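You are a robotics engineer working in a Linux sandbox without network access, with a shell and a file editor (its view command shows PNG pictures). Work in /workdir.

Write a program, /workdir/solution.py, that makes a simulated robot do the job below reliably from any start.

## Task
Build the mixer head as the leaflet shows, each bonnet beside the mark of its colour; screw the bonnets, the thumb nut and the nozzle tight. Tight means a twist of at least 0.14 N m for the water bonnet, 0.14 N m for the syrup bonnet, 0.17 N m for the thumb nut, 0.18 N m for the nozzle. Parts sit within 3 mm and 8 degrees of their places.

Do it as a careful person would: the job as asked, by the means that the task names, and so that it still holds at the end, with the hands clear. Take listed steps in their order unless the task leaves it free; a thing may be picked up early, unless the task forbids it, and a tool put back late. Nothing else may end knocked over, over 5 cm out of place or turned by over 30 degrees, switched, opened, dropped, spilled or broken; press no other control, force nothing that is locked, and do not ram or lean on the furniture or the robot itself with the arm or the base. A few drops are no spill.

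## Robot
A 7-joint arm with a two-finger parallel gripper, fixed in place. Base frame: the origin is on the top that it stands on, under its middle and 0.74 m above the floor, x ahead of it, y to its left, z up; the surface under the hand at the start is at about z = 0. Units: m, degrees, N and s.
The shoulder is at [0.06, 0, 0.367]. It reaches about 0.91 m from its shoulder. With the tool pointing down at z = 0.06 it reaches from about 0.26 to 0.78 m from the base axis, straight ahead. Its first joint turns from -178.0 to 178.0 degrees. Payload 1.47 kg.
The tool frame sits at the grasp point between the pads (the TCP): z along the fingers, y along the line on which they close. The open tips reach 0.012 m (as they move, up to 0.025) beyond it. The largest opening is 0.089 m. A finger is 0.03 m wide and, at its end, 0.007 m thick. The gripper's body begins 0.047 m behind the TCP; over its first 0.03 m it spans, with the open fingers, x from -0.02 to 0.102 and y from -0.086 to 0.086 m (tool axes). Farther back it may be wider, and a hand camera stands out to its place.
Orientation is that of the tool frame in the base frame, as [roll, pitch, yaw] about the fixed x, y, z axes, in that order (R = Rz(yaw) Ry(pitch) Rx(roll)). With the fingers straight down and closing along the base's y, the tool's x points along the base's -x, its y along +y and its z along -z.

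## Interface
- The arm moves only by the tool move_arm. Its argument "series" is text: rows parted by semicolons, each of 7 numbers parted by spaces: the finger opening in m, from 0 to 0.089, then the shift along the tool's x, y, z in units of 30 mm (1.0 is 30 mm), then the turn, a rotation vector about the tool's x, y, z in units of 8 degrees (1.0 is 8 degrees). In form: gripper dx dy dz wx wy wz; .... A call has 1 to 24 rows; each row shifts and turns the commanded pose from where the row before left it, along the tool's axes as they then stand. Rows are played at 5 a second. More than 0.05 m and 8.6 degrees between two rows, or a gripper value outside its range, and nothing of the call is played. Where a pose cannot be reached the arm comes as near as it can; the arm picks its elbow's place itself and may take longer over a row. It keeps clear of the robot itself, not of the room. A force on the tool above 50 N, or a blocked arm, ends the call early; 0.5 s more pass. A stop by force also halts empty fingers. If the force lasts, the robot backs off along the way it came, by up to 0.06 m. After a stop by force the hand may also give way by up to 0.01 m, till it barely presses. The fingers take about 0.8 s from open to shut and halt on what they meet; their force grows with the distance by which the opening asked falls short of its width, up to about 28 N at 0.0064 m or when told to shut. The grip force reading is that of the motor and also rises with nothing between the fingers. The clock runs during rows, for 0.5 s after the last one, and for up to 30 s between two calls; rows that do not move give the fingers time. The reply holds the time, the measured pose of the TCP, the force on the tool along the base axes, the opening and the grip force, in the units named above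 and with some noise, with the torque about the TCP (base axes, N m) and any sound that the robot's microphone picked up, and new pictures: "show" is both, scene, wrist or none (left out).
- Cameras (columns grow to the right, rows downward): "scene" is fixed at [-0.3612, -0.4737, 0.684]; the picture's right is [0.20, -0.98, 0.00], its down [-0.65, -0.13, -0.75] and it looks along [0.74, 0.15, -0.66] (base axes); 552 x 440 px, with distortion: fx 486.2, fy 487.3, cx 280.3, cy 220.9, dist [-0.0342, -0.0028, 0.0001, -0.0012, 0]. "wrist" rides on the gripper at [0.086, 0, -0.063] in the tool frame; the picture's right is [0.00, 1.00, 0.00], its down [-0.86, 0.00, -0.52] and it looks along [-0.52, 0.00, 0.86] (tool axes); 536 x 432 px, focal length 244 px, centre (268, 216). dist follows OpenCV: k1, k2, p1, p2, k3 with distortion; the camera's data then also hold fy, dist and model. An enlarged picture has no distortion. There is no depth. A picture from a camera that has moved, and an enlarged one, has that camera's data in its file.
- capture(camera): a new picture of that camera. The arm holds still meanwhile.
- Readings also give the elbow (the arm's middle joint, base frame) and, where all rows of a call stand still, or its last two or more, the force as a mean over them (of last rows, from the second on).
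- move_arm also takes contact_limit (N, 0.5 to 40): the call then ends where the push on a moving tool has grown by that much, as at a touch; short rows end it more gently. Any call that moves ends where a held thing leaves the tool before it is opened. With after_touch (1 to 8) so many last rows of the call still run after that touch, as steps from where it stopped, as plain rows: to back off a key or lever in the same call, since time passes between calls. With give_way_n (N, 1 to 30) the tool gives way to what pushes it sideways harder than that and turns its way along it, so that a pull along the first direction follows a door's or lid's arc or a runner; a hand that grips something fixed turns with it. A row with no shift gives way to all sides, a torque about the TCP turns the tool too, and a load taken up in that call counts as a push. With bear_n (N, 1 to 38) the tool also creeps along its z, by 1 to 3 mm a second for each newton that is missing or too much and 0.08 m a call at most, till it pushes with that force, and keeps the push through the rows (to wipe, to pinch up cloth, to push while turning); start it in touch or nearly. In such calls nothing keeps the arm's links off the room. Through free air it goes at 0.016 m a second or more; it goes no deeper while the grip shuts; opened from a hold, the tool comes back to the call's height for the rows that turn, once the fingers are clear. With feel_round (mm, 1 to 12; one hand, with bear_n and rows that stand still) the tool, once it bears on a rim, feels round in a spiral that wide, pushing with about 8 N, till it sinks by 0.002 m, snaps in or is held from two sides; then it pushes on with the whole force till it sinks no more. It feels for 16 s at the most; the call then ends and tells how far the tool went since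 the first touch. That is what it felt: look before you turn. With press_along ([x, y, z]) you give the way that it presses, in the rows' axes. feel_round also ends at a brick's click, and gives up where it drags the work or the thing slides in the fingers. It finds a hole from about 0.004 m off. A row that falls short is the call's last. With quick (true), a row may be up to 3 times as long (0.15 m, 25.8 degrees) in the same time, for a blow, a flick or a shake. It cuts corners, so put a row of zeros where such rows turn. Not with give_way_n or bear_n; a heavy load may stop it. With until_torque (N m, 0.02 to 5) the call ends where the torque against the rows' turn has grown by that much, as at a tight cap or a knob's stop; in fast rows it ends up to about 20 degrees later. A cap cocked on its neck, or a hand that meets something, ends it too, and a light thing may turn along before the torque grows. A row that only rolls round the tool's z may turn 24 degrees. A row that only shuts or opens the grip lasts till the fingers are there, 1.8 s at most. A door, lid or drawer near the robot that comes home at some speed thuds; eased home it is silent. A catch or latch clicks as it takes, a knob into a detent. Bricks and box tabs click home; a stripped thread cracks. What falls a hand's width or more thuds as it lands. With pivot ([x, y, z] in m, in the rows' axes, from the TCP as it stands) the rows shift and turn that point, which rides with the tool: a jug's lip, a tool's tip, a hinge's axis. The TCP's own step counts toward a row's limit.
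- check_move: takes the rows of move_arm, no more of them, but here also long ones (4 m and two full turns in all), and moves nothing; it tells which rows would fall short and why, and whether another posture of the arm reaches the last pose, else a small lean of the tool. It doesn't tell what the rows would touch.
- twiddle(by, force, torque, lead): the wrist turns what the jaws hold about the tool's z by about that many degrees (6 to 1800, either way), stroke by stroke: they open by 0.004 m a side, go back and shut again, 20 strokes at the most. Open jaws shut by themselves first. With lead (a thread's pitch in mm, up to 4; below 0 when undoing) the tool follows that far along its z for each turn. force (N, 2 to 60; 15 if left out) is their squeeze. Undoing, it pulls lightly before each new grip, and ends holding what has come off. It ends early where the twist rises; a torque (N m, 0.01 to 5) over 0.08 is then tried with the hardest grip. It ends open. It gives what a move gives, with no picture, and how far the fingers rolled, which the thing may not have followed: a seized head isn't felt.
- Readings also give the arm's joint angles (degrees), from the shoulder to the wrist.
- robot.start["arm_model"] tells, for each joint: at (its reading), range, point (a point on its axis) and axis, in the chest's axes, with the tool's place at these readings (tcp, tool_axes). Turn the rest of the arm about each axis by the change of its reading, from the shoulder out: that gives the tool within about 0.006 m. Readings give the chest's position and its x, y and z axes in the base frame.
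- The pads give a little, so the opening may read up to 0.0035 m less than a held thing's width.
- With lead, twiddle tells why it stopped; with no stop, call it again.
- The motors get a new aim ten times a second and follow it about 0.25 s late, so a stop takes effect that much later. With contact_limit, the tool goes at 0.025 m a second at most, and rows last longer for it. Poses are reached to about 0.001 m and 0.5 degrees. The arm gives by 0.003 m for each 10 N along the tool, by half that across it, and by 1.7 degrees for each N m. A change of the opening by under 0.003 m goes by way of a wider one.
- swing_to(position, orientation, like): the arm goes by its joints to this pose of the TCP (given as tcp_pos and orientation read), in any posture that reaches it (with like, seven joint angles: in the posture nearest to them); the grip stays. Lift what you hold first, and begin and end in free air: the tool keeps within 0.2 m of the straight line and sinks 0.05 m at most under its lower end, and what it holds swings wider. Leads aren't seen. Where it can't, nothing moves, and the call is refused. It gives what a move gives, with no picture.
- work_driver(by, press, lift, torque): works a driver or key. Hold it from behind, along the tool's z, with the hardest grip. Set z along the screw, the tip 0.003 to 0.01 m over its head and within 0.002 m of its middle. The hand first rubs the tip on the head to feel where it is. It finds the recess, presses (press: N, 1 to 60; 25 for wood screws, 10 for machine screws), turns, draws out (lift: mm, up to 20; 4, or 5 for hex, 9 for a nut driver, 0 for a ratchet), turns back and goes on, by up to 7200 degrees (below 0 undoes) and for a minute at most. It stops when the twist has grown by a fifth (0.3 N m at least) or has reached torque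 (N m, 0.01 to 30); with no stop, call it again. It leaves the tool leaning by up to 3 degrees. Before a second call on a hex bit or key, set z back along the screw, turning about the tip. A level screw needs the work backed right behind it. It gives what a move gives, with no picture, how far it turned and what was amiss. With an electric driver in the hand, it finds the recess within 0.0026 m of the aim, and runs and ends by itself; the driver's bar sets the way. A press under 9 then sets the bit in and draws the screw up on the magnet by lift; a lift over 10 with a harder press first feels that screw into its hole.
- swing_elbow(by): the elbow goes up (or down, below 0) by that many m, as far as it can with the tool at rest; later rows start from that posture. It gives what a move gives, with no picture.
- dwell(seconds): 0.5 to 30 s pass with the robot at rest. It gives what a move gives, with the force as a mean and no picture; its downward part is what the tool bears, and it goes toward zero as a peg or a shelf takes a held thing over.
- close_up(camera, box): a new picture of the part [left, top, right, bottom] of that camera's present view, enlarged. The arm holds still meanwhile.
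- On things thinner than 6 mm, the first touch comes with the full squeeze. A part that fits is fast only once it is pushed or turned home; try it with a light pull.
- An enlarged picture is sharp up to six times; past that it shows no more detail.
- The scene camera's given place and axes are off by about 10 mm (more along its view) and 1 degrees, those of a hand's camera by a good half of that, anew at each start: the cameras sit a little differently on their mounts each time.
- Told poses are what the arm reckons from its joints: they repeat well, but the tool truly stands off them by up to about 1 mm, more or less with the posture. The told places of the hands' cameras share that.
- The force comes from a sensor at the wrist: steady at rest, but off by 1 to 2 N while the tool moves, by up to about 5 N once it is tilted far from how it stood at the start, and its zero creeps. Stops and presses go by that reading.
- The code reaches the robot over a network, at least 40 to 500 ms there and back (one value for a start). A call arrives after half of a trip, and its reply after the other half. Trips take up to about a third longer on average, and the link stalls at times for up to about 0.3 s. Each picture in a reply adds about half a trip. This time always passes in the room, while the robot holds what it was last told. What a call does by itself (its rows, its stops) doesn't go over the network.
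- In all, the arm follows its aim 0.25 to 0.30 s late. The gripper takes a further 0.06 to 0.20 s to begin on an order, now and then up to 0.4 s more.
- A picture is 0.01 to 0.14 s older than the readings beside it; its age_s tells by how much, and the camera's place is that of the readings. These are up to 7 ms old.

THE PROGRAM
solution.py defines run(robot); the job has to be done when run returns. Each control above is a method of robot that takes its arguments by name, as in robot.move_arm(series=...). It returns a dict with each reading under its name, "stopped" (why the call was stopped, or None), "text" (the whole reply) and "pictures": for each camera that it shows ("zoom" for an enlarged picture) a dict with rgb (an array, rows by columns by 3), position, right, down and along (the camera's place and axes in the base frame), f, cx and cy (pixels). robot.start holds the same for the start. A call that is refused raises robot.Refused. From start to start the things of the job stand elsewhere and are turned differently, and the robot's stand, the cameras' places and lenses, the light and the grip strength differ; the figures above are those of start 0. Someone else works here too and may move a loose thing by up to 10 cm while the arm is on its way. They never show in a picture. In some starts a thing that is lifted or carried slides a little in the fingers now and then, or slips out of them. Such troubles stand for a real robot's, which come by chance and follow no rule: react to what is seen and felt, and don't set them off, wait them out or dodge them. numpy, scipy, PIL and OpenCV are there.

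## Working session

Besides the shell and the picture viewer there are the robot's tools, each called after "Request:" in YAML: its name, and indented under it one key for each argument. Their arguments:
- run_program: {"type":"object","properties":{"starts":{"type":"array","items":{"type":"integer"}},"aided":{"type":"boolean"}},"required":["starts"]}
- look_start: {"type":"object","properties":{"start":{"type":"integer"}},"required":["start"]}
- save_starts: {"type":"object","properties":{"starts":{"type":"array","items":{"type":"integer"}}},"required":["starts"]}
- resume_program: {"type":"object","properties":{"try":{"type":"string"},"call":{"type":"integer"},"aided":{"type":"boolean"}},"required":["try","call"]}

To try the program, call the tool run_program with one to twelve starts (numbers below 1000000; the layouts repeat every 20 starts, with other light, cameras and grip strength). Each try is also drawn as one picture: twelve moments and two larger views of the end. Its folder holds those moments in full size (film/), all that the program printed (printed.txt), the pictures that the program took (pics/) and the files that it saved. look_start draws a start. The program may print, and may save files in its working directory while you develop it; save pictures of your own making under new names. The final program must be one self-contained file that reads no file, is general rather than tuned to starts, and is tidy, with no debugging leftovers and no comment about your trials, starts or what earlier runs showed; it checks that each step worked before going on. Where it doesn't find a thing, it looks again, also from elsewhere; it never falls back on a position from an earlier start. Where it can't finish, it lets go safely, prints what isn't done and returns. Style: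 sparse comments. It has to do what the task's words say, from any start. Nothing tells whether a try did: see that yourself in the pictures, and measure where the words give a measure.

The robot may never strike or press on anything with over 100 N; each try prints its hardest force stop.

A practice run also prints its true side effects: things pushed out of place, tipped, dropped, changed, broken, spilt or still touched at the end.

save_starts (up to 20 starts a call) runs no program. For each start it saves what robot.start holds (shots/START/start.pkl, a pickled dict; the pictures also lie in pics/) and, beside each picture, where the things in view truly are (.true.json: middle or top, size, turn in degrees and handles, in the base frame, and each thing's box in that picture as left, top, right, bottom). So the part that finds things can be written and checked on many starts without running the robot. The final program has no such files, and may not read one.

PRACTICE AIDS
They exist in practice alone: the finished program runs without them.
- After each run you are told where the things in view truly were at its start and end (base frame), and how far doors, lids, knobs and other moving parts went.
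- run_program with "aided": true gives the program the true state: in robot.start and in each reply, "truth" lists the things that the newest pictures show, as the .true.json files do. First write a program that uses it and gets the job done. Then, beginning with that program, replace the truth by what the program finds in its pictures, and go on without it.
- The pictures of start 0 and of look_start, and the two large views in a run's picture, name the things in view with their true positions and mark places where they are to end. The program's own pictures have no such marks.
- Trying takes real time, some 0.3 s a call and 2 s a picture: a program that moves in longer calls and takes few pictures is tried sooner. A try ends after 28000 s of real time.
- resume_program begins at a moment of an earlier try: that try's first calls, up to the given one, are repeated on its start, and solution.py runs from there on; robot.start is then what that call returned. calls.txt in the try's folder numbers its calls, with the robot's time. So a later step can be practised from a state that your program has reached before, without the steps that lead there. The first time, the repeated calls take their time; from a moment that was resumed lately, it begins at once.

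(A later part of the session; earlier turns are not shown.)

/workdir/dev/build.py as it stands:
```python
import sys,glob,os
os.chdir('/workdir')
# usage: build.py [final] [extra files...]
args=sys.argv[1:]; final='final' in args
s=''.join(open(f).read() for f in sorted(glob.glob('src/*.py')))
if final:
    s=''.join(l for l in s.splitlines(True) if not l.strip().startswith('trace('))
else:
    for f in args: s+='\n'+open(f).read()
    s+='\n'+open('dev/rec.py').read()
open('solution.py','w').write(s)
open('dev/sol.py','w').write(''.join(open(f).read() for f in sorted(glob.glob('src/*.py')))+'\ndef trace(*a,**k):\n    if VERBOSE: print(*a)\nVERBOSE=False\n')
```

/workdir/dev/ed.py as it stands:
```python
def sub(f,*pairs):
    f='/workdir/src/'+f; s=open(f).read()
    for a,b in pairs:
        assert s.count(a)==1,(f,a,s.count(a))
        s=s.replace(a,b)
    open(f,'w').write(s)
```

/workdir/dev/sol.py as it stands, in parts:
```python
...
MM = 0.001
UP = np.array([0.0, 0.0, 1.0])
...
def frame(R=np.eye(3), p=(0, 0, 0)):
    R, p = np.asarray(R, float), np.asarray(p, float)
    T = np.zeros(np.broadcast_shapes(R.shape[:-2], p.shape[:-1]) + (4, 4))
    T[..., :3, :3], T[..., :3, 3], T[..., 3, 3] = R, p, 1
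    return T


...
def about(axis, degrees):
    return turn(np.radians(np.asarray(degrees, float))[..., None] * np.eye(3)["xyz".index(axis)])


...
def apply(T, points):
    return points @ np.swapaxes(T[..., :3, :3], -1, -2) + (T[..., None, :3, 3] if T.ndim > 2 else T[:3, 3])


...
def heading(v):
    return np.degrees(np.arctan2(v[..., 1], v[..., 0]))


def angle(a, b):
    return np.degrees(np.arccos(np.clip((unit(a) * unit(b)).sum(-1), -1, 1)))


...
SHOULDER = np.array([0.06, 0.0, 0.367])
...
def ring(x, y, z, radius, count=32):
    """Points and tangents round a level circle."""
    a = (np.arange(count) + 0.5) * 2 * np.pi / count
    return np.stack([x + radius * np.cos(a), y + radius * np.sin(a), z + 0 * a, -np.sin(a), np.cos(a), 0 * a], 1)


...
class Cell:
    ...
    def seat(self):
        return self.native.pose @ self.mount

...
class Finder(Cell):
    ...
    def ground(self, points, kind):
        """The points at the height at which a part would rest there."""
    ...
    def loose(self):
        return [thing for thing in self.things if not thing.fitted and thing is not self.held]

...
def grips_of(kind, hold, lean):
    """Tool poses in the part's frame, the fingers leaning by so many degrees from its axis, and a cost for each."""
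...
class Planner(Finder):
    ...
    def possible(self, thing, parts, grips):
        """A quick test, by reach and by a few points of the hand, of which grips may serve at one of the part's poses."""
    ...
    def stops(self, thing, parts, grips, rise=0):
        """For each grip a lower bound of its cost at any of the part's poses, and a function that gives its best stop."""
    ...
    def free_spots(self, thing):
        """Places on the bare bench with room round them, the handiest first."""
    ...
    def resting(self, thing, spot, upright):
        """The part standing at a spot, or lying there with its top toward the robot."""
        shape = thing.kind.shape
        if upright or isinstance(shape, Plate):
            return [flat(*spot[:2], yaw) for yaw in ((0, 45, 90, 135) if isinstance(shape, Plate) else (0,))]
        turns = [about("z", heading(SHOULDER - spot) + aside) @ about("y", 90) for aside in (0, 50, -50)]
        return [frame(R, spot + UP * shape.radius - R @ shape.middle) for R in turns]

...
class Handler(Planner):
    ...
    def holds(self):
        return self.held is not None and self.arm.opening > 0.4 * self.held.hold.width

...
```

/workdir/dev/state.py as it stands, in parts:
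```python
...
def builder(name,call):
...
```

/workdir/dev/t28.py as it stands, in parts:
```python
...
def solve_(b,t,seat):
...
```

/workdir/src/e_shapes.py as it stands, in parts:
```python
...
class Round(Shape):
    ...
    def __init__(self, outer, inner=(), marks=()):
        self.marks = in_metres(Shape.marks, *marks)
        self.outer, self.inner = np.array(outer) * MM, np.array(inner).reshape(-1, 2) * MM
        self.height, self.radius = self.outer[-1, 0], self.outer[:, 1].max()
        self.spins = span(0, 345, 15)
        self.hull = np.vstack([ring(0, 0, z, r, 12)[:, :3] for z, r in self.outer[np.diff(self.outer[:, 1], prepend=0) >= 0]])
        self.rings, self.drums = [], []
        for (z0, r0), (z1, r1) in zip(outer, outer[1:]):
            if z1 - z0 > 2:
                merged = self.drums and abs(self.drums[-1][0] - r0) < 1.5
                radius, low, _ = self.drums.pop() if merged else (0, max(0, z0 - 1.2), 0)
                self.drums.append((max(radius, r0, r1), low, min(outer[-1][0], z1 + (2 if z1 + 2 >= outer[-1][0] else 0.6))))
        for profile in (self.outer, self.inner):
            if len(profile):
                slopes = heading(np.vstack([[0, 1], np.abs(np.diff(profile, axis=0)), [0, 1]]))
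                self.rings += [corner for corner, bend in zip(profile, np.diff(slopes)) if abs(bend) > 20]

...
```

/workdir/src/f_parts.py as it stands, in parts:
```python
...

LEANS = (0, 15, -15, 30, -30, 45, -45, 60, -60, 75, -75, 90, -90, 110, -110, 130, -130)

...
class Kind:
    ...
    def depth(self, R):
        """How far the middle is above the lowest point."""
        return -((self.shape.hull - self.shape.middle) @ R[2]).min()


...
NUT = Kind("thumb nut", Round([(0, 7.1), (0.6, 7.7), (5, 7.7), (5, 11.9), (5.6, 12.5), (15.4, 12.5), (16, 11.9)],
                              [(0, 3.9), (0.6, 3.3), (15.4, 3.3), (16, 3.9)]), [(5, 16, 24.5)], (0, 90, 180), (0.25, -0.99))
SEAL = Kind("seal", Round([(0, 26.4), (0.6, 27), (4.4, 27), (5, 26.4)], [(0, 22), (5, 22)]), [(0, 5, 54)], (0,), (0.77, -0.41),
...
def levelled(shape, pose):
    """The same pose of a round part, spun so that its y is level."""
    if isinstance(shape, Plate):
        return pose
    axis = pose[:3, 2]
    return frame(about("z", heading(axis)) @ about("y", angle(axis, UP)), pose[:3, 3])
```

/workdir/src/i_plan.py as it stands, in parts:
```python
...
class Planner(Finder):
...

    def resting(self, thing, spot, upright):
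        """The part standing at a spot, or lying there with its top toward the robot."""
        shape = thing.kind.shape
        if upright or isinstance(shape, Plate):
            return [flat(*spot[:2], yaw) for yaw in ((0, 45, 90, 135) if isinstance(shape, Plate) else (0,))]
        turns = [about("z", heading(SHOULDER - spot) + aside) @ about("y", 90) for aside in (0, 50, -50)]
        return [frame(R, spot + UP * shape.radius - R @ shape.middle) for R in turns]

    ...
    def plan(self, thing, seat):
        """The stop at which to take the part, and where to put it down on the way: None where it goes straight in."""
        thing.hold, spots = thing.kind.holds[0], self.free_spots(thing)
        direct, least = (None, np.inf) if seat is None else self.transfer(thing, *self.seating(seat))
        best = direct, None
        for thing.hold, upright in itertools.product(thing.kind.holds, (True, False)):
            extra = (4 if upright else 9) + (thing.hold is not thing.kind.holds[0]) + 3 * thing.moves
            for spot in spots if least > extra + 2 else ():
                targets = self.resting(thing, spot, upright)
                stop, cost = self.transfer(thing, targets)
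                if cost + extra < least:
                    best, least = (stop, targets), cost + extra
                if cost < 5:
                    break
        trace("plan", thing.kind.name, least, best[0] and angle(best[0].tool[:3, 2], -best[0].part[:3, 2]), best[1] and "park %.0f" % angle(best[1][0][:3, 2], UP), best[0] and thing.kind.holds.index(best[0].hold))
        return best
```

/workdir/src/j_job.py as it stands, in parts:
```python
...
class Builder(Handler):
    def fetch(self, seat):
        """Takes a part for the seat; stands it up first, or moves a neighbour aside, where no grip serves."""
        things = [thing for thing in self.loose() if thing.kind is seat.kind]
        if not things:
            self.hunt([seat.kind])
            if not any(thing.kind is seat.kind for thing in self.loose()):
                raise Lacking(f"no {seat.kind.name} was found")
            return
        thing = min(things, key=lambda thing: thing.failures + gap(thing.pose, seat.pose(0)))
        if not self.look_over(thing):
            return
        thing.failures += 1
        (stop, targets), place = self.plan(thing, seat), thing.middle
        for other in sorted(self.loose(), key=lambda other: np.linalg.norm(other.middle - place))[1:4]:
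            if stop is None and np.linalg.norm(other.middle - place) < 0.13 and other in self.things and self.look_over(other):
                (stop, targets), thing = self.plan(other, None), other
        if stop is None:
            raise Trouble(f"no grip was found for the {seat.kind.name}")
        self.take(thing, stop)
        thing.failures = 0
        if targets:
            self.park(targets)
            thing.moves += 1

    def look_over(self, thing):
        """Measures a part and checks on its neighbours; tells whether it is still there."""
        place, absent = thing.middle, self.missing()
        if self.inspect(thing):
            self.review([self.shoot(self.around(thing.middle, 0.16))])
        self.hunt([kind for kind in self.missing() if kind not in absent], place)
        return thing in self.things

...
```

```bash
cd /workdir; cat src/h_finder.py; cat src/a_base.py
```

```text
# ---------------------------------------------------------------- knowing where everything is

LEAD, SURE = 0.26, 0.56
BENCH_EDGE = -0.208
HOLE_FLOOR = 0.004


def overlaps(kind, pose, solids):
    return np.mean(clearance(apply(pose, kind.flesh)[:, None], 0, solids) < 2 * MM) > 0.25


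def needed(kind):
    """The merit that a part has at the least in a close view."""
    return 0.28 if kind is SPRING else 0.38 if kind is NOZZLE else 0.48 if kind in PLAIN else 0.54


class Finder(Cell):
    def __init__(self, robot):
        super().__init__(robot)
        self.supports, self.holes, self.phantoms = [], [], []

    def find_body(self):
        for camera in ("wrist", "scene"):
            found = find_labels(View(self.robot.start["pictures"][camera]))
            if found:
                return found[1]
        here = self.arm.pose[:3, 3]
        for bearing, out in grid((0, 25, -25, 50, -50), (0.5, 0.4)):
            spot = about("z", heading(here) + bearing) @ [out, 0, 0]
            self.travel(self.sight(spot, 0.48, 10))
            found = find_labels(self.shoot(spot[None], 0.7))
            if found:
                return found[1]
        raise Trouble("the valve body was not found")

    def calibrate(self):
        """Finds the body, and with it how the hand camera really sits; gives the views that it used."""
        self.body = self.find_body()
        self.furniture = [block(self.body, (-520, 520), (-250, 250), (0, 95)), wall(self.body)] + leaflet_zone(self.body)
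        sign = np.sign(self.arm.joints[6]) or 1
        views = []
        for roll, distance, slant in ((135, 0.31, 12), (45, 0.26, 31), (-45, 0.24, 40), (-135, 0.27, 31),
                                      (0, 0.3, 10), (90, 0.33, 20), (-90, 0.33, 20)):
            middle = apply(self.body, np.array([0, 0, DECK * MM]))
            try:
                self.travel(self.sight(middle, distance, slant, roll=sign * roll))
            except Trouble:
                continue
            views.append(self.shoot(self.around(middle, 0.135 if views else 0.19)))
            found = find_labels(views[-1])
            if found and len(views) == 1:
                self.body = found[1]
            if len(views) >= 4 and self.refit(views):
                return views
        raise Trouble("the valve body could not be measured")

    def refit(self, views):
        """Measures the camera's seat and the body's pose anew from those of the views that show the labels."""
        shown = [(view, found[0]) for view in views for found in [find_labels(view)] if found and gap(found[1], self.body) < 0.04]
        mount, body, miss = fit_mount(*zip(*shown), self.body) if len(shown) >= 4 else (None, None, np.inf)
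        if miss < 0.6:
            self.mount, self.body = mount, body
            trace("calibrated", len(shown), mount[:3, 3] / MM, body[:2, 3] / MM, heading(body[:3, 0]), miss, mount=mount, body=body)
        for view in views:
            view.pose = view.told @ self.mount
        return miss < 0.6

    def views_of(self, spots, distance, slant, toward=None):
        """Wide views of the spots, as far as they can be had."""
        views = []
        for spot in spots:
            try:
                self.travel(self.sight(spot, distance, slant, toward))
                views.append(self.shoot(self.around(spot, 0.2)))
            except Trouble:
                continue
        trace("views", len(views), "of", len(spots), views=len(views))
        return views

    def survey(self, shift=0.0, slant=10, toward=None):
        """Views of the whole bench."""
        spots = apply(self.body, grid(span(-0.38, 0.38, 0.19) + shift, (-0.1, 0.11), [0.02]))
        order = np.argsort(heading(spots - SHOULDER))
        order = order[::-1] if self.arm.joints[0] > heading(self.body[:3, 3]) else order
        return self.views_of(spots[order], 0.34, slant, toward)

    def furnish(self, views):
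        """Finds the boards and the leaflet; tells whether all of them showed."""
        cues = [Cues(view, self.body[:3, 3]) for view in views]
        self.supports, self.holes, complete = body_solids(self.body)[:3], [], True
        for board, darkness in ((BLACK_BOARD, 0.2), (GREY_BOARD, -0.2)):
            score, pose = find_flat(board, cues, self.body, (-0.2, 0.2), span(0, 357.5, 2.5), darkness)
            trace("board", score, apply(inverse(self.body), pose[:3, 3]) / MM, board=pose)
            complete &= score > 0.22 + max(darkness, 0)
            if score > 0.22 + max(darkness, 0):
                self.supports += board.solids(pose)
                self.holes += [(apply(pose, np.array([x, y, 0]) * MM), r * MM) for x, y, r in board.holes]
        score, pose = find_flat(LEAFLET, cues, self.body, (0.13, 0.4), span(-30, 30, 1), 0)
        trace("leaflet", score, apply(inverse(self.body), pose[:3, 3]) / MM, leaflet=pose)
        leaflet = LEAFLET.solids(pose) if score > 0.25 else leaflet_zone(self.body)
        self.furniture = self.supports + body_solids(self.body)[3:] + leaflet + [wall(self.body)]
        return complete and score > 0.25

    def ground(self, points, kind):
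        """The points at the height at which a part would rest there."""
        points = points * [1, 1, 0]
        for solid in sorted(self.supports, key=lambda solid: solid.top):
            points[solid.distance(points * [1, 1, 0] + UP * (solid.top - MM)) < MM, 2] = solid.top
        for middle, radius in self.holes:
            play = radius - np.hypot(*kind.shape.hull[kind.shape.hull[:, 2] < 8 * MM, :2].T).max()
            if play > 0:
                points[np.linalg.norm((points - middle)[:, :2], axis=1) < play + 2 * MM, 2] = HOLE_FLOOR
        return points

    def locate(self, kind, cues, spot, reach, turns=None):
        """The best merit and pose of a part at rest near the spot."""
        turns = turns or kind.rests()
        for across in (span(-reach, reach, max(2 * MM, reach / 11)), span(-4 * MM, 4 * MM, MM)):
            places = self.ground(spot + grid(across, across, [0]), kind)
            score, pose = best_pose(kind, cues, [(R, places + UP * kind.depth(R)) for R in turns])
            spot = apply(pose, kind.shape.middle)
            turns = [about("z", aside) @ pose[:3, :3] for aside in (0, -4, 4)]
        return score, pose

    def vacant(self, kind, pose):
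        """Whether a part can be there, for all that is known of the other things."""
        solids = [solid for solid in self.solids() if solid not in self.supports or solid.top > 0.03]
        middle = apply(pose, kind.shape.middle)
        known = any(kind is sort and np.linalg.norm(middle - place) < 0.008 for sort, place in self.phantoms)
        return not known and not overlaps(kind, pose, solids)

    def missing(self, kinds=KINDS):
        return [kind for kind in kinds if sum(thing.kind is kind for thing in self.things) < kind.count]

    def candidates(self, kind, cues):
        """The most promising places for a part."""
        xs, ys = span(-0.56, 0.56, 0.005), span(BENCH_EDGE + 0.018, 0.32, 0.005)
        spots = self.ground(apply(self.body, grid(xs, ys, [0])), kind) + UP * min(kind.shape.height / 2, 1.3 * kind.shape.radius)
        total, weight = 0, 0.3
        for cue in cues:
            pixels = cue.project(spots)
            total, weight = total + cue.inside(pixels) * sample(cue.promise(kind), pixels), weight + cue.inside(pixels)
        promise = (total / weight).reshape(len(xs), len(ys)).astype(np.float32)
        peaks = np.flatnonzero((promise == cv2.dilate(promise, np.ones((5, 5)))) & (promise > 3e-5))
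        peaks = peaks[np.argsort(-promise.ravel()[peaks])]
        return spots[peaks[clearance(spots[peaks, None], 0, self.solids()) > 0]][:12 if kind in PLAIN else 7]

    def find(self, cues):
        """Adds the missing parts that the views show, the well-coloured ones first."""
        boards = [solid for solid in self.supports[3:]] + [drum(frame(p=middle), 0, 0, r / MM + 1, BOARD, BOARD + 1) for middle, r in self.holes]
        for group in (KINDS[:-4], KINDS[-4:-2], KINDS[-2:]):
            for cue in cues:
                cue.mask((boards if SPRING in group else []) + [solid for solid in self.solids() if solid not in boards])
            found = []
            for kind in self.missing(group):
                for spot in self.candidates(kind, cues):
                    shown = watchers(cues, spot, kind.shape.radius, self.solids())
                    if shown:
                        found.append((*self.locate(kind, shown, spot, max(0.022, kind.shape.radius) if kind in PLAIN else 0.014), kind))
            for score, pose, kind in sorted(found, key=lambda entry: -entry[0]):
                if score > LEAD and self.missing([kind]) and self.vacant(kind, pose):
                    self.things.append(Thing(kind, pose, score > SURE))
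                    trace("found", kind.name, score, self.things[-1].middle / MM, angle(pose[:3, 2], UP), kind=kind.name, pose=pose)

    def close_cues(self, thing, views):
        """Fine cues of a part, with the things that may stand before it."""
        screen = [solid for solid in self.solids([thing]) if solid.distance(thing.middle[None])[0] < 0.09 and solid.top > 0.013]
        return [Cues(view, thing.middle, FINE, screen) for view in views]

    def measure(self, thing, views):
        """The merit and the pose of a part in close views; it may have shifted, tipped over or be leaning on something."""
        kind, shape, cues = thing.kind, thing.kind.shape, self.close_cues(thing, views)
        rested, rest = self.locate(kind, cues, thing.middle, 0.012)
        spins = 12, 12, 6 * (abs(rest[2, 2]) < 0.9 or kind is YOKE)
        score, pose = max((climb(kind, cues, start, np.eye(3), (3, 3, 3), spins) for start in (rest, thing.pose)), key=lambda entry: entry[0])
        if score < 1.15 * rested + 0.02:
            score, pose, slack = rested, rest, (1.5, 1.5, 0.2, 0.3, 0.3, 3)
        else:
            slack = 1.5, 1.5, 1.5, 3, 3, 3
        return score, pose if kind is SPRING else fit_pose(shape, pose, views, cues[0].screen, np.eye(3), slack)

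    def close_views(self, thing):
        """Two close views of a part from different sides."""
        axis = thing.pose[:3, 2] * [1, 1, 0]
        toward, views = about("z", 30) @ axis if np.linalg.norm(axis) > 0.5 else None, []
        for _ in range(2):
            self.travel(self.sight(thing.middle, 0.2, 30, toward, thing=thing))
            views.append(self.shoot(self.around(thing.middle, thing.kind.size + 0.022)))
            toward = (thing.middle - views[-1].eye) * [1, 1, 0]
        return views

    def inspect(self, thing, strictness=0.8):
        """Measures a part from close by, and forgets it if it is not there; tells whether it is."""
        score, pose = self.measure(thing, self.close_views(thing))
        trace("inspect", thing.kind.name, score, (apply(pose, thing.kind.shape.middle) - thing.middle) / MM, "tilt", angle(pose[:3, 2], UP), "z", pose[2, 3] / MM, kind=thing.kind.name, pose=pose)
        twins = [solid for other in self.things if other is not thing and other.kind is thing.kind for solid in other.solids()]
        sunk = thing.balls(pose)[:, 2].min() < -3.5 * MM
        thing.sure = score > needed(thing.kind) * strictness and not overlaps(thing.kind, pose, twins) and not sunk
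        if thing.sure:
            thing.pose = pose
        else:
            self.things.remove(thing)
            self.phantoms.append((thing.kind, thing.middle))
        return thing.sure

    def loose(self):
        return [thing for thing in self.things if not thing.fitted and thing is not self.held]

    def review(self, views, strictness=1.0):
        """Brings what is known up to date with wide views: doubts what does not show, and finds what is missing."""
        cues = [Cues(view, view.onto(view.middle, 0.02)) for view in views]
        for thing in self.loose():
            shown = watchers(cues, thing.middle, thing.kind.size, self.solids([thing]), least=0.95)
            if shown and climb(thing.kind, shown, thing.pose, np.eye(3), (3, 3, 0), (0, 0, 0), (1, 0.5))[0] < 0.55 * needed(thing.kind):
                trace("doubt", thing.kind.name)
                thing.sure = False
        for _ in range(5):
            if self.missing():
                self.find([Cues(view, view.onto(view.middle, 0.02)) for view in views])
            if all([self.inspect(thing, strictness) for thing in self.loose() if not thing.sure]):
                break

    def hunt(self, kinds, near=None):
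        """Looks for missing parts round a place, then over the whole bench from one side after another."""
        searches = [] if near is None else [lambda: self.views_of([near], 0.32, 8) + self.views_of([near], 0.34, 28, near - SHOULDER)]
        searches += [lambda: self.survey(0.05), lambda: self.survey(0.0, 28, -self.body[:3, 1]), lambda: self.survey(-0.05, 28, self.body[:3, 1])]
        for search, strictness in zip(searches, (1, 0.9, 0.8, 0.8)):
            if self.missing(kinds):
                trace("hunt", [kind.name for kind in self.missing()])
                self.phantoms = []
                self.review(search(), strictness)

    def explore(self):
        """Finds the body, the boards, the leaflet and the parts."""
        close, views = self.calibrate(), self.survey()
        self.tie(close + views)
        self.refit(close + views)
        if not self.furnish(views):
            views += self.survey(0.08, 20)
            self.furnish(views)
        self.review(views)
        self.hunt(KINDS)
"""Builds the mixer head: finds the parts, stands them up where needed, fits them and screws them tight."""
import itertools

import cv2
import numpy as np
from scipy.spatial.transform import Rotation

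MM = 0.001
UP = np.array([0.0, 0.0, 1.0])


class Trouble(Exception):
    """A step did not work; it may be tried again."""


class Lacking(Exception):
    """A part cannot be found anywhere."""


def unit(v):
    return v / (np.linalg.norm(v, axis=-1, keepdims=True) + 1e-12)


def cross(a, b):
    i, j = [1, 2, 0], [2, 0, 1]
    return a[..., i] * b[..., j] - a[..., j] * b[..., i]


def frame(R=np.eye(3), p=(0, 0, 0)):
    R, p = np.asarray(R, float), np.asarray(p, float)
    T = np.zeros(np.broadcast_shapes(R.shape[:-2], p.shape[:-1]) + (4, 4))
    T[..., :3, :3], T[..., :3, 3], T[..., 3, 3] = R, p, 1
    return T


def turn(vector):
    return Rotation.from_rotvec(vector).as_matrix()


def about(axis, degrees):
    return turn(np.radians(np.asarray(degrees, float))[..., None] * np.eye(3)["xyz".index(axis)])


def flat(x, y, yaw=0.0, z=0.0):
    return frame(about("z", yaw), (x, y, z))


def moved(T, shift):
    return frame(p=shift) @ T


def apply(T, points):
    return points @ np.swapaxes(T[..., :3, :3], -1, -2) + (T[..., None, :3, 3] if T.ndim > 2 else T[:3, 3])


def inverse(T):
    return np.linalg.inv(T)


def gap(a, b):
    return np.linalg.norm(a[..., :3, 3] - b[..., :3, 3], axis=-1)


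def heading(v):
    return np.degrees(np.arctan2(v[..., 1], v[..., 0]))


def angle(a, b):
    return np.degrees(np.arccos(np.clip((unit(a) * unit(b)).sum(-1), -1, 1)))


def swing_onto(a, b):
    """The smallest rotation that takes direction a to direction b."""
    normal = cross(a, b)
    if np.linalg.norm(normal) < 1e-9:
        normal = cross(a, np.eye(3)[np.argmin(np.abs(a))])
    return turn(unit(normal) * np.radians(angle(a, b)))


def grid(*axes):
    return np.stack(np.meshgrid(*axes, indexing="ij"), -1).reshape(-1, len(axes)).astype(float)


def span(low, high, step):
    return np.linspace(low, high, int(round((high - low) / step)) + 1)


# ---------------------------------------------------------------- kinematics

SHOULDER = np.array([0.06, 0.0, 0.367])
LINKS = np.array([[0, 0, 0], [0, 0, 0.293], [0.0525, 0, 0], [-0.0775, 0, 0.3425], [0, 0, 0],
                  [-0.076, 0, 0.097], [0, 0, 0.1498]])
JOINT_LOW = np.array([-150, -100, -170, 24, -120, -85, -163])
JOINT_HIGH = np.array([150, 110, 170, 174, 120, 165, 163])
DOWN = about("y", 180)


def forward(joints):
    """Tool poses and the places of the joints for rows of joint angles."""
    q = np.radians(np.atleast_2d(joints))
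    R, p, places = np.tile(np.eye(3), (len(q), 1, 1)), np.tile(SHOULDER, (len(q), 1)), []
    for i, link in enumerate(LINKS):
        c, s = np.cos(q[:, i, None]), np.sin(q[:, i, None])
        a, b = (2, 0) if i % 2 else (0, 1)
        R[:, :, a], R[:, :, b] = c * R[:, :, a] + s * R[:, :, b], c * R[:, :, b] - s * R[:, :, a]
        places.append(p)
        p = p + R @ link
    return frame(R * [-1, -1, 1], p), np.stack(places, 1)


def posture(poses):
    """Elbow-up joint angles for tool poses, and whether they reach them."""
    def swept(a, b, normal):
        return np.arctan2((cross(a, b) * normal).sum(1), (a * b).sum(1))

    T = poses.reshape(-1, 4, 4)
    z = T[:, :3, 2]
    heel = T[:, :3, 3] - SHOULDER - (LINKS[5, 2] + LINKS[6, 2]) * z
    upper, fore = np.hypot(LINKS[2, 0], LINKS[1, 2]), np.hypot(LINKS[3, 0], LINKS[3, 2])
    kink, crook = np.arctan2(LINKS[2, 0], LINKS[1, 2]), np.arctan2(-LINKS[3, 0], LINKS[3, 2])
    y6 = unit(cross(UP, T[:, :3, 3] - SHOULDER))
    for _ in range(16):
        wrist = heel - LINKS[5, 0] * unit(cross(y6, z))
        q1, out = np.arctan2(wrist[:, 1], wrist[:, 0]), np.hypot(wrist[:, 0], wrist[:, 1])
        bend = np.arccos(np.clip(((wrist ** 2).sum(1) - upper ** 2 - fore ** 2) / (2 * upper * fore), -1, 1))
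        q2 = np.arctan2(out, wrist[:, 2]) - np.arctan2(fore * np.sin(bend), upper + fore * np.cos(bend)) - kink
        q4 = bend + kink + crook
        y4 = np.stack([-np.sin(q1), np.cos(q1), 0 * q1], 1)
        z5 = np.sin(q2 + q4)[:, None] * cross(y4, UP) + np.cos(q2 + q4)[:, None] * UP
        hinge = cross(z5, z)
        hinge *= np.where((hinge * y4).sum(1) < 0, -1, 1)[:, None]
        y6 = unit(y6 + unit(hinge + 1e-4 * y4))
    q = np.degrees(np.stack([q1, q2, 0 * q1, q4, swept(y4, y6, z5), swept(z5, z, y6), swept(y6, -T[:, :3, 1], z)], 1))
    miss = np.linalg.norm(forward(q)[0][:, :3, 3] - T[:, :3, 3], axis=1)
    return q, (miss < 3 * MM) & ((q > JOINT_LOW) & (q < JOINT_HIGH)).all(1)


def between(start, finish):
    """The postures along a swing."""
    return np.linspace(start, finish, int(np.abs(finish - start).max() / 2) + 3)


# ---------------------------------------------------------------- shapes of the hand and of obstacles

FULL_OPEN = 0.089


def tip_depth(opening):
    """How far the finger tips stand beyond the TCP; they travel on an arc."""
    return -0.03004 + np.sqrt(0.055 ** 2 - (opening / 2 - 0.009) ** 2)


def hand_balls(opening):
    """The hand as rows of x, y, z and radius in the tool frame."""
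    half, tip = opening / 2 / MM, tip_depth(opening) / MM
    rim = [(x, 0) for x in span(-11, 11, 4.4)] + [(s * 13.9, -1.2) for s in (-1, 1)]
    rim += [(s * 15, -z) for s in (-1, 1) for z in (4, 9, 15, 22, 30, 39)]
    finger = [(x, half + y, tip + z, 0) for x, z in rim for y in (0, 7)]
    finger += [(x, half + 8.5, tip - z, 4.5) for x in (-3.5, 3.5) for z in (12, 19, 26, 33)]
    finger += [(x, half + 11, tip - 46, 9) for x in (-6, 6)]
    finger += [(0, half + 25, tip - 56, 10), (0, 46 + 0.72 * half, -44 - 0.45 * half, 11)]
    finger = np.array(finger)
    palm = [(0, y, -67, 22) for y in (-32, -11, 11, 32)] + [(0, y, -100, 33) for y in (-20, 20)]
    palm += [(0, 0, -140, 46), (-42, 0, -90, 21), (-42, 0, -110, 21), (92, 0, -74, 23), (70, 0, -92, 11), (52, 0, -106, 11)]
    return np.vstack([finger, finger * [1, -1, 1, 1], palm]) * MM


def arm_balls(joints):
    """Middles of balls, 5.5 cm in radius, along the arm from the elbow on."""
    T, at = forward(joints)
    knee = at[:, 6] - LINKS[5, 2] * T[:, :3, 2]
    chain = [(at[:, 3], at[:, 4], 7), (at[:, 4], knee, 2), (knee, at[:, 6], 3)]
    elbow, wrist = 0.035 * about("z", np.atleast_2d(joints)[:, 0])[:, :, 1], unit(cross(T[:, :3, 2], knee - at[:, 4]))
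    sides = [(at[:, 3], elbow), (at[:, 4], 0.055 * wrist), (0.82 * at[:, 4] + 0.18 * at[:, 3], 0.04 * wrist)]
    return np.stack([a + (b - a) * i / n for a, b, n in chain for i in range(n)] + [at[:, 6], knee - 0.03 * T[:, :3, 2]]
                    + [middle + sign * aside for middle, aside in sides for sign in (-1, 1)], 1)


class Solid:
    """A box, or a cylinder along its z when given two half sizes."""

    def __init__(self, pose, half):
        self.pose, self.half = pose, np.asarray(half, float)
        self.top = pose[2, 3] + np.abs(pose[2, :3]) @ self.half[[0, -2, -1]]

    def corners(self, margin):
        ends = grid((-1, 1), (-1, 1), (-1, 1)) if len(self.half) == 3 else np.vstack([ring(0, 0, z, 1.03, 12)[:, :3] for z in (-1, 1)])
        return apply(self.pose, ends * (self.half[[0, -2, -1]] + margin))

    def distance(self, points):
        x, y, z = np.abs(self.pose[:3, :3].T @ (points.reshape(-1, 3) - self.pose[:3, 3]).T)
        x, y = (np.sqrt(x * x + y * y) - self.half[0], -1.0) if len(self.half) == 2 else (x - self.half[0], y - self.half[1])
        z = z - self.half[-1]
        outside = np.sqrt(np.maximum(x, 0) ** 2 + np.maximum(y, 0) ** 2 + np.maximum(z, 0) ** 2)
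        return (outside + np.minimum(np.maximum(np.maximum(x, y), z), 0)).reshape(points.shape[:-1])


def block(T, x, y, z):
    """A box between limits in mm in the frame T."""
    limits = np.array([x, y, z]) * MM
    return Solid(T @ frame(p=limits.mean(1)), np.diff(limits)[:, 0] / 2)


def drum(T, x, y, radius, low, high):
    return Solid(T @ frame(p=np.array([x, y, (low + high) / 2]) * MM), np.array([radius, (high - low) / 2]) * MM)


def finger_solids(tool, opening):
    half, tip = opening / 2 / MM, tip_depth(opening) / MM
    pieces = ((15, 0.5, 7, 40, 0), (9, 6, 14, 46, 7), (15, 1, 45, 75, 36))
    return [block(tool, (-x, x), sorted((s * (half + a), s * (half + b))), (tip - c, tip - d))
            for s in (-1, 1) for x, a, b, c, d in pieces]


def clearance(points, radii, solids, limit=0.03):
    """For each row of balls, its least distance from the solids, counted up to the limit."""
    least, radii = np.full(len(points), limit), np.broadcast_to(radii, points.shape[1])
    if not len(points):
        return least
    low, high, balls = points.min(0), points.max(0), np.swapaxes(points, 0, 1)
    middles, spread = (low + high) / 2, np.linalg.norm(high - low, axis=1) / 2 + radii
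    for solid in solids:
        near = low[:, 2] - radii < solid.top + limit
        if near.any():
            near &= solid.distance(middles) < spread + limit
        if near.any():
            least = np.minimum(least, (solid.distance(balls[near]) - radii[near, None]).min(0))
    return least


STAND = [block(np.eye(4), (-135, 150), (-160, 210), (66, 103)), drum(np.eye(4), 0, 0, 105, 0, 70),
         drum(np.eye(4), 60, 0, 70, 100, 430), drum(np.eye(4), -90, 140, 45, 100, 1200)]
```

```bash
cd /workdir; grep -hE "FAIL|LOOP" tmp/d1.txt tmp/d2.txt; ls tmp/drop_*; cat dev/state.py; grep -h " 180 " tmp/d1.txt tmp/d2.txt | grep -vE "FAIL|LOOP" | grep -E "(nut|nozzle|bonnet) 180"
```

```text
111 439 11 thumb nut 180 [ 250. -106.    7.] hd 51 r0.41 d22  nU0/0.0 nU0/0.1 nU0/0.0 nU0/0.0 nU0/0.0 LOOP 10s
100 508 14 nozzle 180 [-15.  91.   5.] hd -3 r0.36 d4  FAIL 3s
112 507 14 nozzle 180 [136. 103.   4.] hd -184 r0.28 d24  FAIL 3s
114 493 12 seal 0 [-20.  41.  42.] hd -180 r0.51 d1  FAIL 20s
103 428 10 yoke 0 [155.  76.   2.] hd -90 r0.19 d12  FAIL 7s
111 320 8 coil 90 [14. 52. 55.] hd 37 r0.37 d-0  FAIL 23s
112 382 11 thumb nut 180 [79. 40. 47.] hd -98 r0.35 d27  nU0/0.0 FAIL 5s
106 603 14 nozzle 180 [177. 114.   4.] hd -175 r0.64 d8  FAIL 4s
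115 395 10 yoke 0 [270. -36.  14.] hd -45 r0.78 d17  nU0/0.6 FAIL 12s
102 121 3 piston 85 [-327. -201.    7.] hd -32 r0.83 d30  FAIL 2s
105 92 2 piston 85 [-176.  -41.    7.] hd -251 r0.64 d3  nU0/2.2 nU0/0.0 FAIL 15s
109 382 11 thumb nut 180 [204. 183.   7.] hd -134 r0.59 d14  FAIL 1s
tmp/drop_1_101.pkl
tmp/drop_1_3.pkl
tmp/drop_1_32.pkl
tmp/drop_1_46.pkl
tmp/drop_1_52.pkl
tmp/drop_1_59.pkl
tmp/drop_1_71.pkl
tmp/drop_2_112.pkl
tmp/drop_2_147.pkl
tmp/drop_2_38.pkl
tmp/drop_2_79.pkl
tmp/drop_2_89.pkl
"""rebuild a Builder at a call of a logged (aided) run"""
from load import *
import json
class Fake:
    class Refused(Exception): pass
def builder(name,call):
    r=Run(name); f=Fake(); j=json.load(open(r.dir+'/pics/000_wrist.json')); p0={k:np.array(v) if isinstance(v,list) else v for k,v in j.items()}; p0['rgb']=np.zeros((432,536,3),np.uint8)
    f.start=dict(r.start,pictures={'wrist':p0}); b=Builder(f); b.body=r.body; b.mount=r.mount; K={k.name:k for k in KINDS}
    k=0; boards=[]; leaf=None; S=seats(); si=-1
    for l in r.log:
        if l[0] in('call','refused'):
            k+=1
            if k>call: break
            if l[0]=='call' and 'tcp_pos' in l[3]: b.arm.state=l[3]
        if l[0]=='data':
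            d=l[2]
            if l[1]=='tied': b.native.pose=d['native']
            if l[1]=='board': boards.append(d['board'])
            if l[1]=='leaflet': leaf=d['leaflet']
            if l[1] in('found','inspect','hover','hold','seated','parked'):
                kind=K[d['kind']]; same=[t for t in b.things if t.kind is kind]
                if l[1]=='found' and len(same)<kind.count: b.things.append(Thing(kind,d['pose'],True)); continue
                t=b.held if b.held and b.held.kind is kind else min(same,key=lambda t:gap(t.pose,d['pose'])); t.pose=d['pose']
                if l[1]=='hold': b.held=t; t.in_hand=inverse(b.arm.pose)@t.pose
                if l[1] in('seated','parked'): b.held=None; t.fitted=l[1]=='seated'
    b.arm.aim=b.arm.pose; b.supports=body_solids(b.body)[:3]
    for board,pose in zip((BLACK_BOARD,GREY_BOARD),boards[-2:]):
        b.supports+=board.solids(pose); b.holes+=[(apply(pose,np.array([x,y,0])*MM),rr*MM) for x,y,rr in board.holes]
    b.furniture=b.supports+body_solids(b.body)[3:]+LEAFLET.solids(leaf)+[wall(b.body)]
    for s in S: s.body=b.body
    return r,b,S
113 271 7 syrup bonnet 180 [20.  7. 67.] hd -197 r0.56 d2  R0/0.1 0/0.4 5s
116 506 14 nozzle 180 [ -52. -120.    4.] hd 4 r0.47 d28  R0/1.1 0/0.0 3s
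105 226 6 water bonnet 180 [-250.  136.   27.] hd -103 r0.37 d30  R0/0.0 0/0.3 3s
101 189 6 water bonnet 180 [-256.  -70.   39.] hd -171 r0.50 d30  R0/0.0 0/0.0 5s
114 194 6 water bonnet 180 [-210.   64.   39.] hd -129 r0.39 d30  R0/0.8 0/0.6 2s
109 241 7 syrup bonnet 180 [-157.   67.   27.] hd 176 r0.56 d1  R0/0.1 0/0.2 4s
105 278 7 syrup bonnet 180 [ 44. -96.  27.] hd -4 r0.37 d12  R0/0.5 0/0.4 4s
101 239 7 syrup bonnet 180 [-79.  52.  67.] hd -183 r0.50 d30  R0/0.1 0/0.0 5s
105 278 7 syrup bonnet 180 [ 41. -36.  67.] hd -262 r0.55 d5  R0/0.7 0/0.0 4s
115 290 7 syrup bonnet 180 [-162. -124.   39.] hd -189 r0.51 d30  R0/1.2 0/0.9 3s
115 240 6 water bonnet 180 [-156.  -96.   39.] hd -4 r0.37 d29  R0/0.5 0/0.4 4s
107 208 6 water bonnet 180 [-160.   50.   39.] hd -153 r0.41 d30  R0/0.4 0/0.5 4s
101 515 14 nozzle 180 [-11. -99.   4.] hd 22 r0.49 d6  R0/1.0 0/0.8 3s
105 278 7 syrup bonnet 180 [53. 59. 67.] hd -86 r0.37 d15  R0/1.2 0/0.4 6s
111 219 6 water bonnet 180 [-204.   48.   39.] hd 86 r0.48 d30  R0/0.5 0/0.2 3s
```

```bash
cd /workdir/dev; python3 - <<'E'
from ed import sub
sub('e_shapes.py',("""        self.hull = np.vstack([ring(0, 0, z, r, 12)[:, :3] for z, r in self.outer[np.diff(self.outer[:, 1], prepend=0) >= 0]])
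""","""        proud = (np.diff(self.outer[:, 1], prepend=0) >= 0) | (self.outer[:, 0] == self.height)
        self.hull = np.vstack([ring(0, 0, z, r, 12)[:, :3] for z, r in self.outer[proud]])
"""))
sub('f_parts.py',("[(5, 16, 24.5)], (0, 90, 180)","[(5, 16, 24.5)], (0, 46, 90, 180)"))
E
cd ..; python3 dev/build.py >/dev/null; cd dev; cat > t29.py <<'E'
from state import *
import sys
from t28 import solve_
for f in sys.argv[1:]:
    name,call,i,pose=pickle.load(open('/workdir/tmp/drop_%s.pkl'%f,'rb'))
    r,b,S=builder(name,call); seat=S[i]; t=[t for t in b.loose() if t.kind is seat.kind][0]; k=t.kind
    R=pose[:3,:3]; m=apply(pose,k.shape.middle); g=b.ground(m[None],k)[0]; t.pose=frame(R,g+UP*k.depth(R)-R@k.shape.middle)
    print(f,k.name,round(angle(R[:,2],UP)))
    if '-v' in sys.argv[0] or 1:
      spots=b.free_spots(t); t.hold=k.holds[0]
      for lean in t.hold.leans:
        grips,costs=grips_of(k,t.hold,lean)
        if not len(grips): continue
        src=[levelled(k.shape,t.pose)]
        a=b.possible(t,src,grips); 
        if a.any():
            c=b.possible(t,b.resting(t,spots[0],False),grips)
            cs=b.stops(t,src,grips[a][:30])[0]
            print('  lean',lean,len(grips),'take',a.sum(),'(strain ok %d)'%np.isfinite(cs).sum(),'put',c.sum(),'both',(a&c).sum())
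    print(solve_(b,t,seat))
E
OMP_NUM_THREADS=1 timeout 500 python3 t29.py 1_3 1_32 2_147 2>&1 | tail -50
```

```text
1_3 thumb nut 180
  lean -130 207 take 7 (strain ok 7) put 37 both 0
 nU0/0.0 nU0/0.1 nU0/0.0 nU0/0.0 nU0/0.0 LOOP
1_32 nozzle 180
  lean -110 264 take 203 (strain ok 0) put 200 both 164
  lean 130 213 take 98 (strain ok 29) put 163 both 79
  lean -130 213 take 178 (strain ok 1) put 161 both 156
 R0/0.3 0/0.6
2_147 thumb nut 180
  lean -130 207 take 7 (strain ok 7) put 37 both 0
 FAIL
```

```bash
cd /workdir/dev; python3 - <<'E'
from ed import sub
sub('f_parts.py',("110, -110, 130, -130)","110, -110, 125, -125, 140, -140)"))
sub('i_plan.py',("""    def resting(self, thing, spot, upright):
        \"\"\"The part standing at a spot, or lying there with its top toward the robot.\"\"\"
""","""    def resting(self, thing, spot, upright):
        \"\"\"The part standing at a spot, or lying there with its top toward the robot; from its head, also the other way.\"\"\"
"""),
("""        turns = [about("z", heading(SHOULDER - spot) + aside) @ about("y", 90) for aside in (0, 50, -50)]
""","""        asides = (0, 50, -50) + (100, -100, 180) * bool(thing.pose[2, 2] < -0.5)
        turns = [about("z", heading(SHOULDER - spot) + aside) @ about("y", 90) for aside in asides]
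"""),
("""        for thing.hold, upright in itertools.product(thing.kind.holds, (True, False)):
            extra = (4 if upright else 9) + (thing.hold is not thing.kind.holds[0]) + 3 * thing.moves
            for spot in spots if least > extra + 2 else ():
                targets = self.resting(thing, spot, upright)
""","""        for (upright, drop), thing.hold in itertools.product(((True, 0), (False, 0), (False, 6)), thing.kind.holds):
            extra = (4 if upright else 9) + 2 * drop + (thing.hold is not thing.kind.holds[0]) + 3 * thing.moves
            for spot in spots if least > extra + 2 else ():
                targets = self.resting(thing, spot + drop * MM * UP, upright)
"""))
E
cd ..; python3 dev/build.py >/dev/null; cd dev; OMP_NUM_THREADS=1 timeout 550 python3 t29.py 1_3 2_147 1_52 2_38 2_79 2>&1 | tail -50
```

```text
1_3 thumb nut 180
  lean -125 206 take 8 (strain ok 8) put 38 both 0
  lean 140 213 take 10 (strain ok 10) put 40 both 0
  lean -140 213 take 10 (strain ok 10) put 0 both 0
 R0/1.2 0/0.0
2_147 thumb nut 180
  lean -125 206 take 8 (strain ok 8) put 38 both 0
  lean 140 213 take 10 (strain ok 10) put 40 both 0
  lean -140 213 take 10 (strain ok 10) put 0 both 0
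 R0/0.5 0/0.0
1_52 seal 0
  lean 0 237 take 41 (strain ok 20) put 0 both 0
  lean 15 214 take 5 (strain ok 5) put 0 both 0
  lean -15 214 take 5 (strain ok 5) put 33 both 0
  lean 30 208 take 2 (strain ok 2) put 0 both 0
  lean -30 208 take 2 (strain ok 2) put 166 both 2
  lean 45 208 take 2 (strain ok 2) put 64 both 0
  lean -45 208 take 2 (strain ok 2) put 158 both 2
 FAIL
2_38 nozzle 180
  lean -110 264 take 224 (strain ok 30) put 200 both 166
  lean 125 266 take 39 (strain ok 29) put 194 both 32
  lean -125 266 take 261 (strain ok 30) put 194 both 189
  lean 140 210 take 210 (strain ok 30) put 163 both 163
  lean -140 210 take 210 (strain ok 30) put 0 both 0
 R0/0.4 0/0.0
2_79 yoke 0
 nU0/0.6 FAIL
```

```bash
cd /workdir/dev; python3 - <<'E'
from ed import sub
sub('j_job.py',("""        for other in sorted(self.loose(), key=lambda other: np.linalg.norm(other.middle - place))[1:4]:
            if stop is None and np.linalg.norm(other.middle - place) < 0.13 and other in self.things and self.look_over(other):
""","""        near = [other for other in self.loose() if other is not thing and other.moves < 2 and np.linalg.norm(other.middle - place) < 0.13]
        for other in sorted(near, key=lambda other: np.linalg.norm(other.middle - place))[:3]:
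            if stop is None and other in self.things and self.look_over(other):
"""))
E
cd ..; python3 dev/build.py; cp solution.py tmp/sol_018.py
```

```text
(no output)
```

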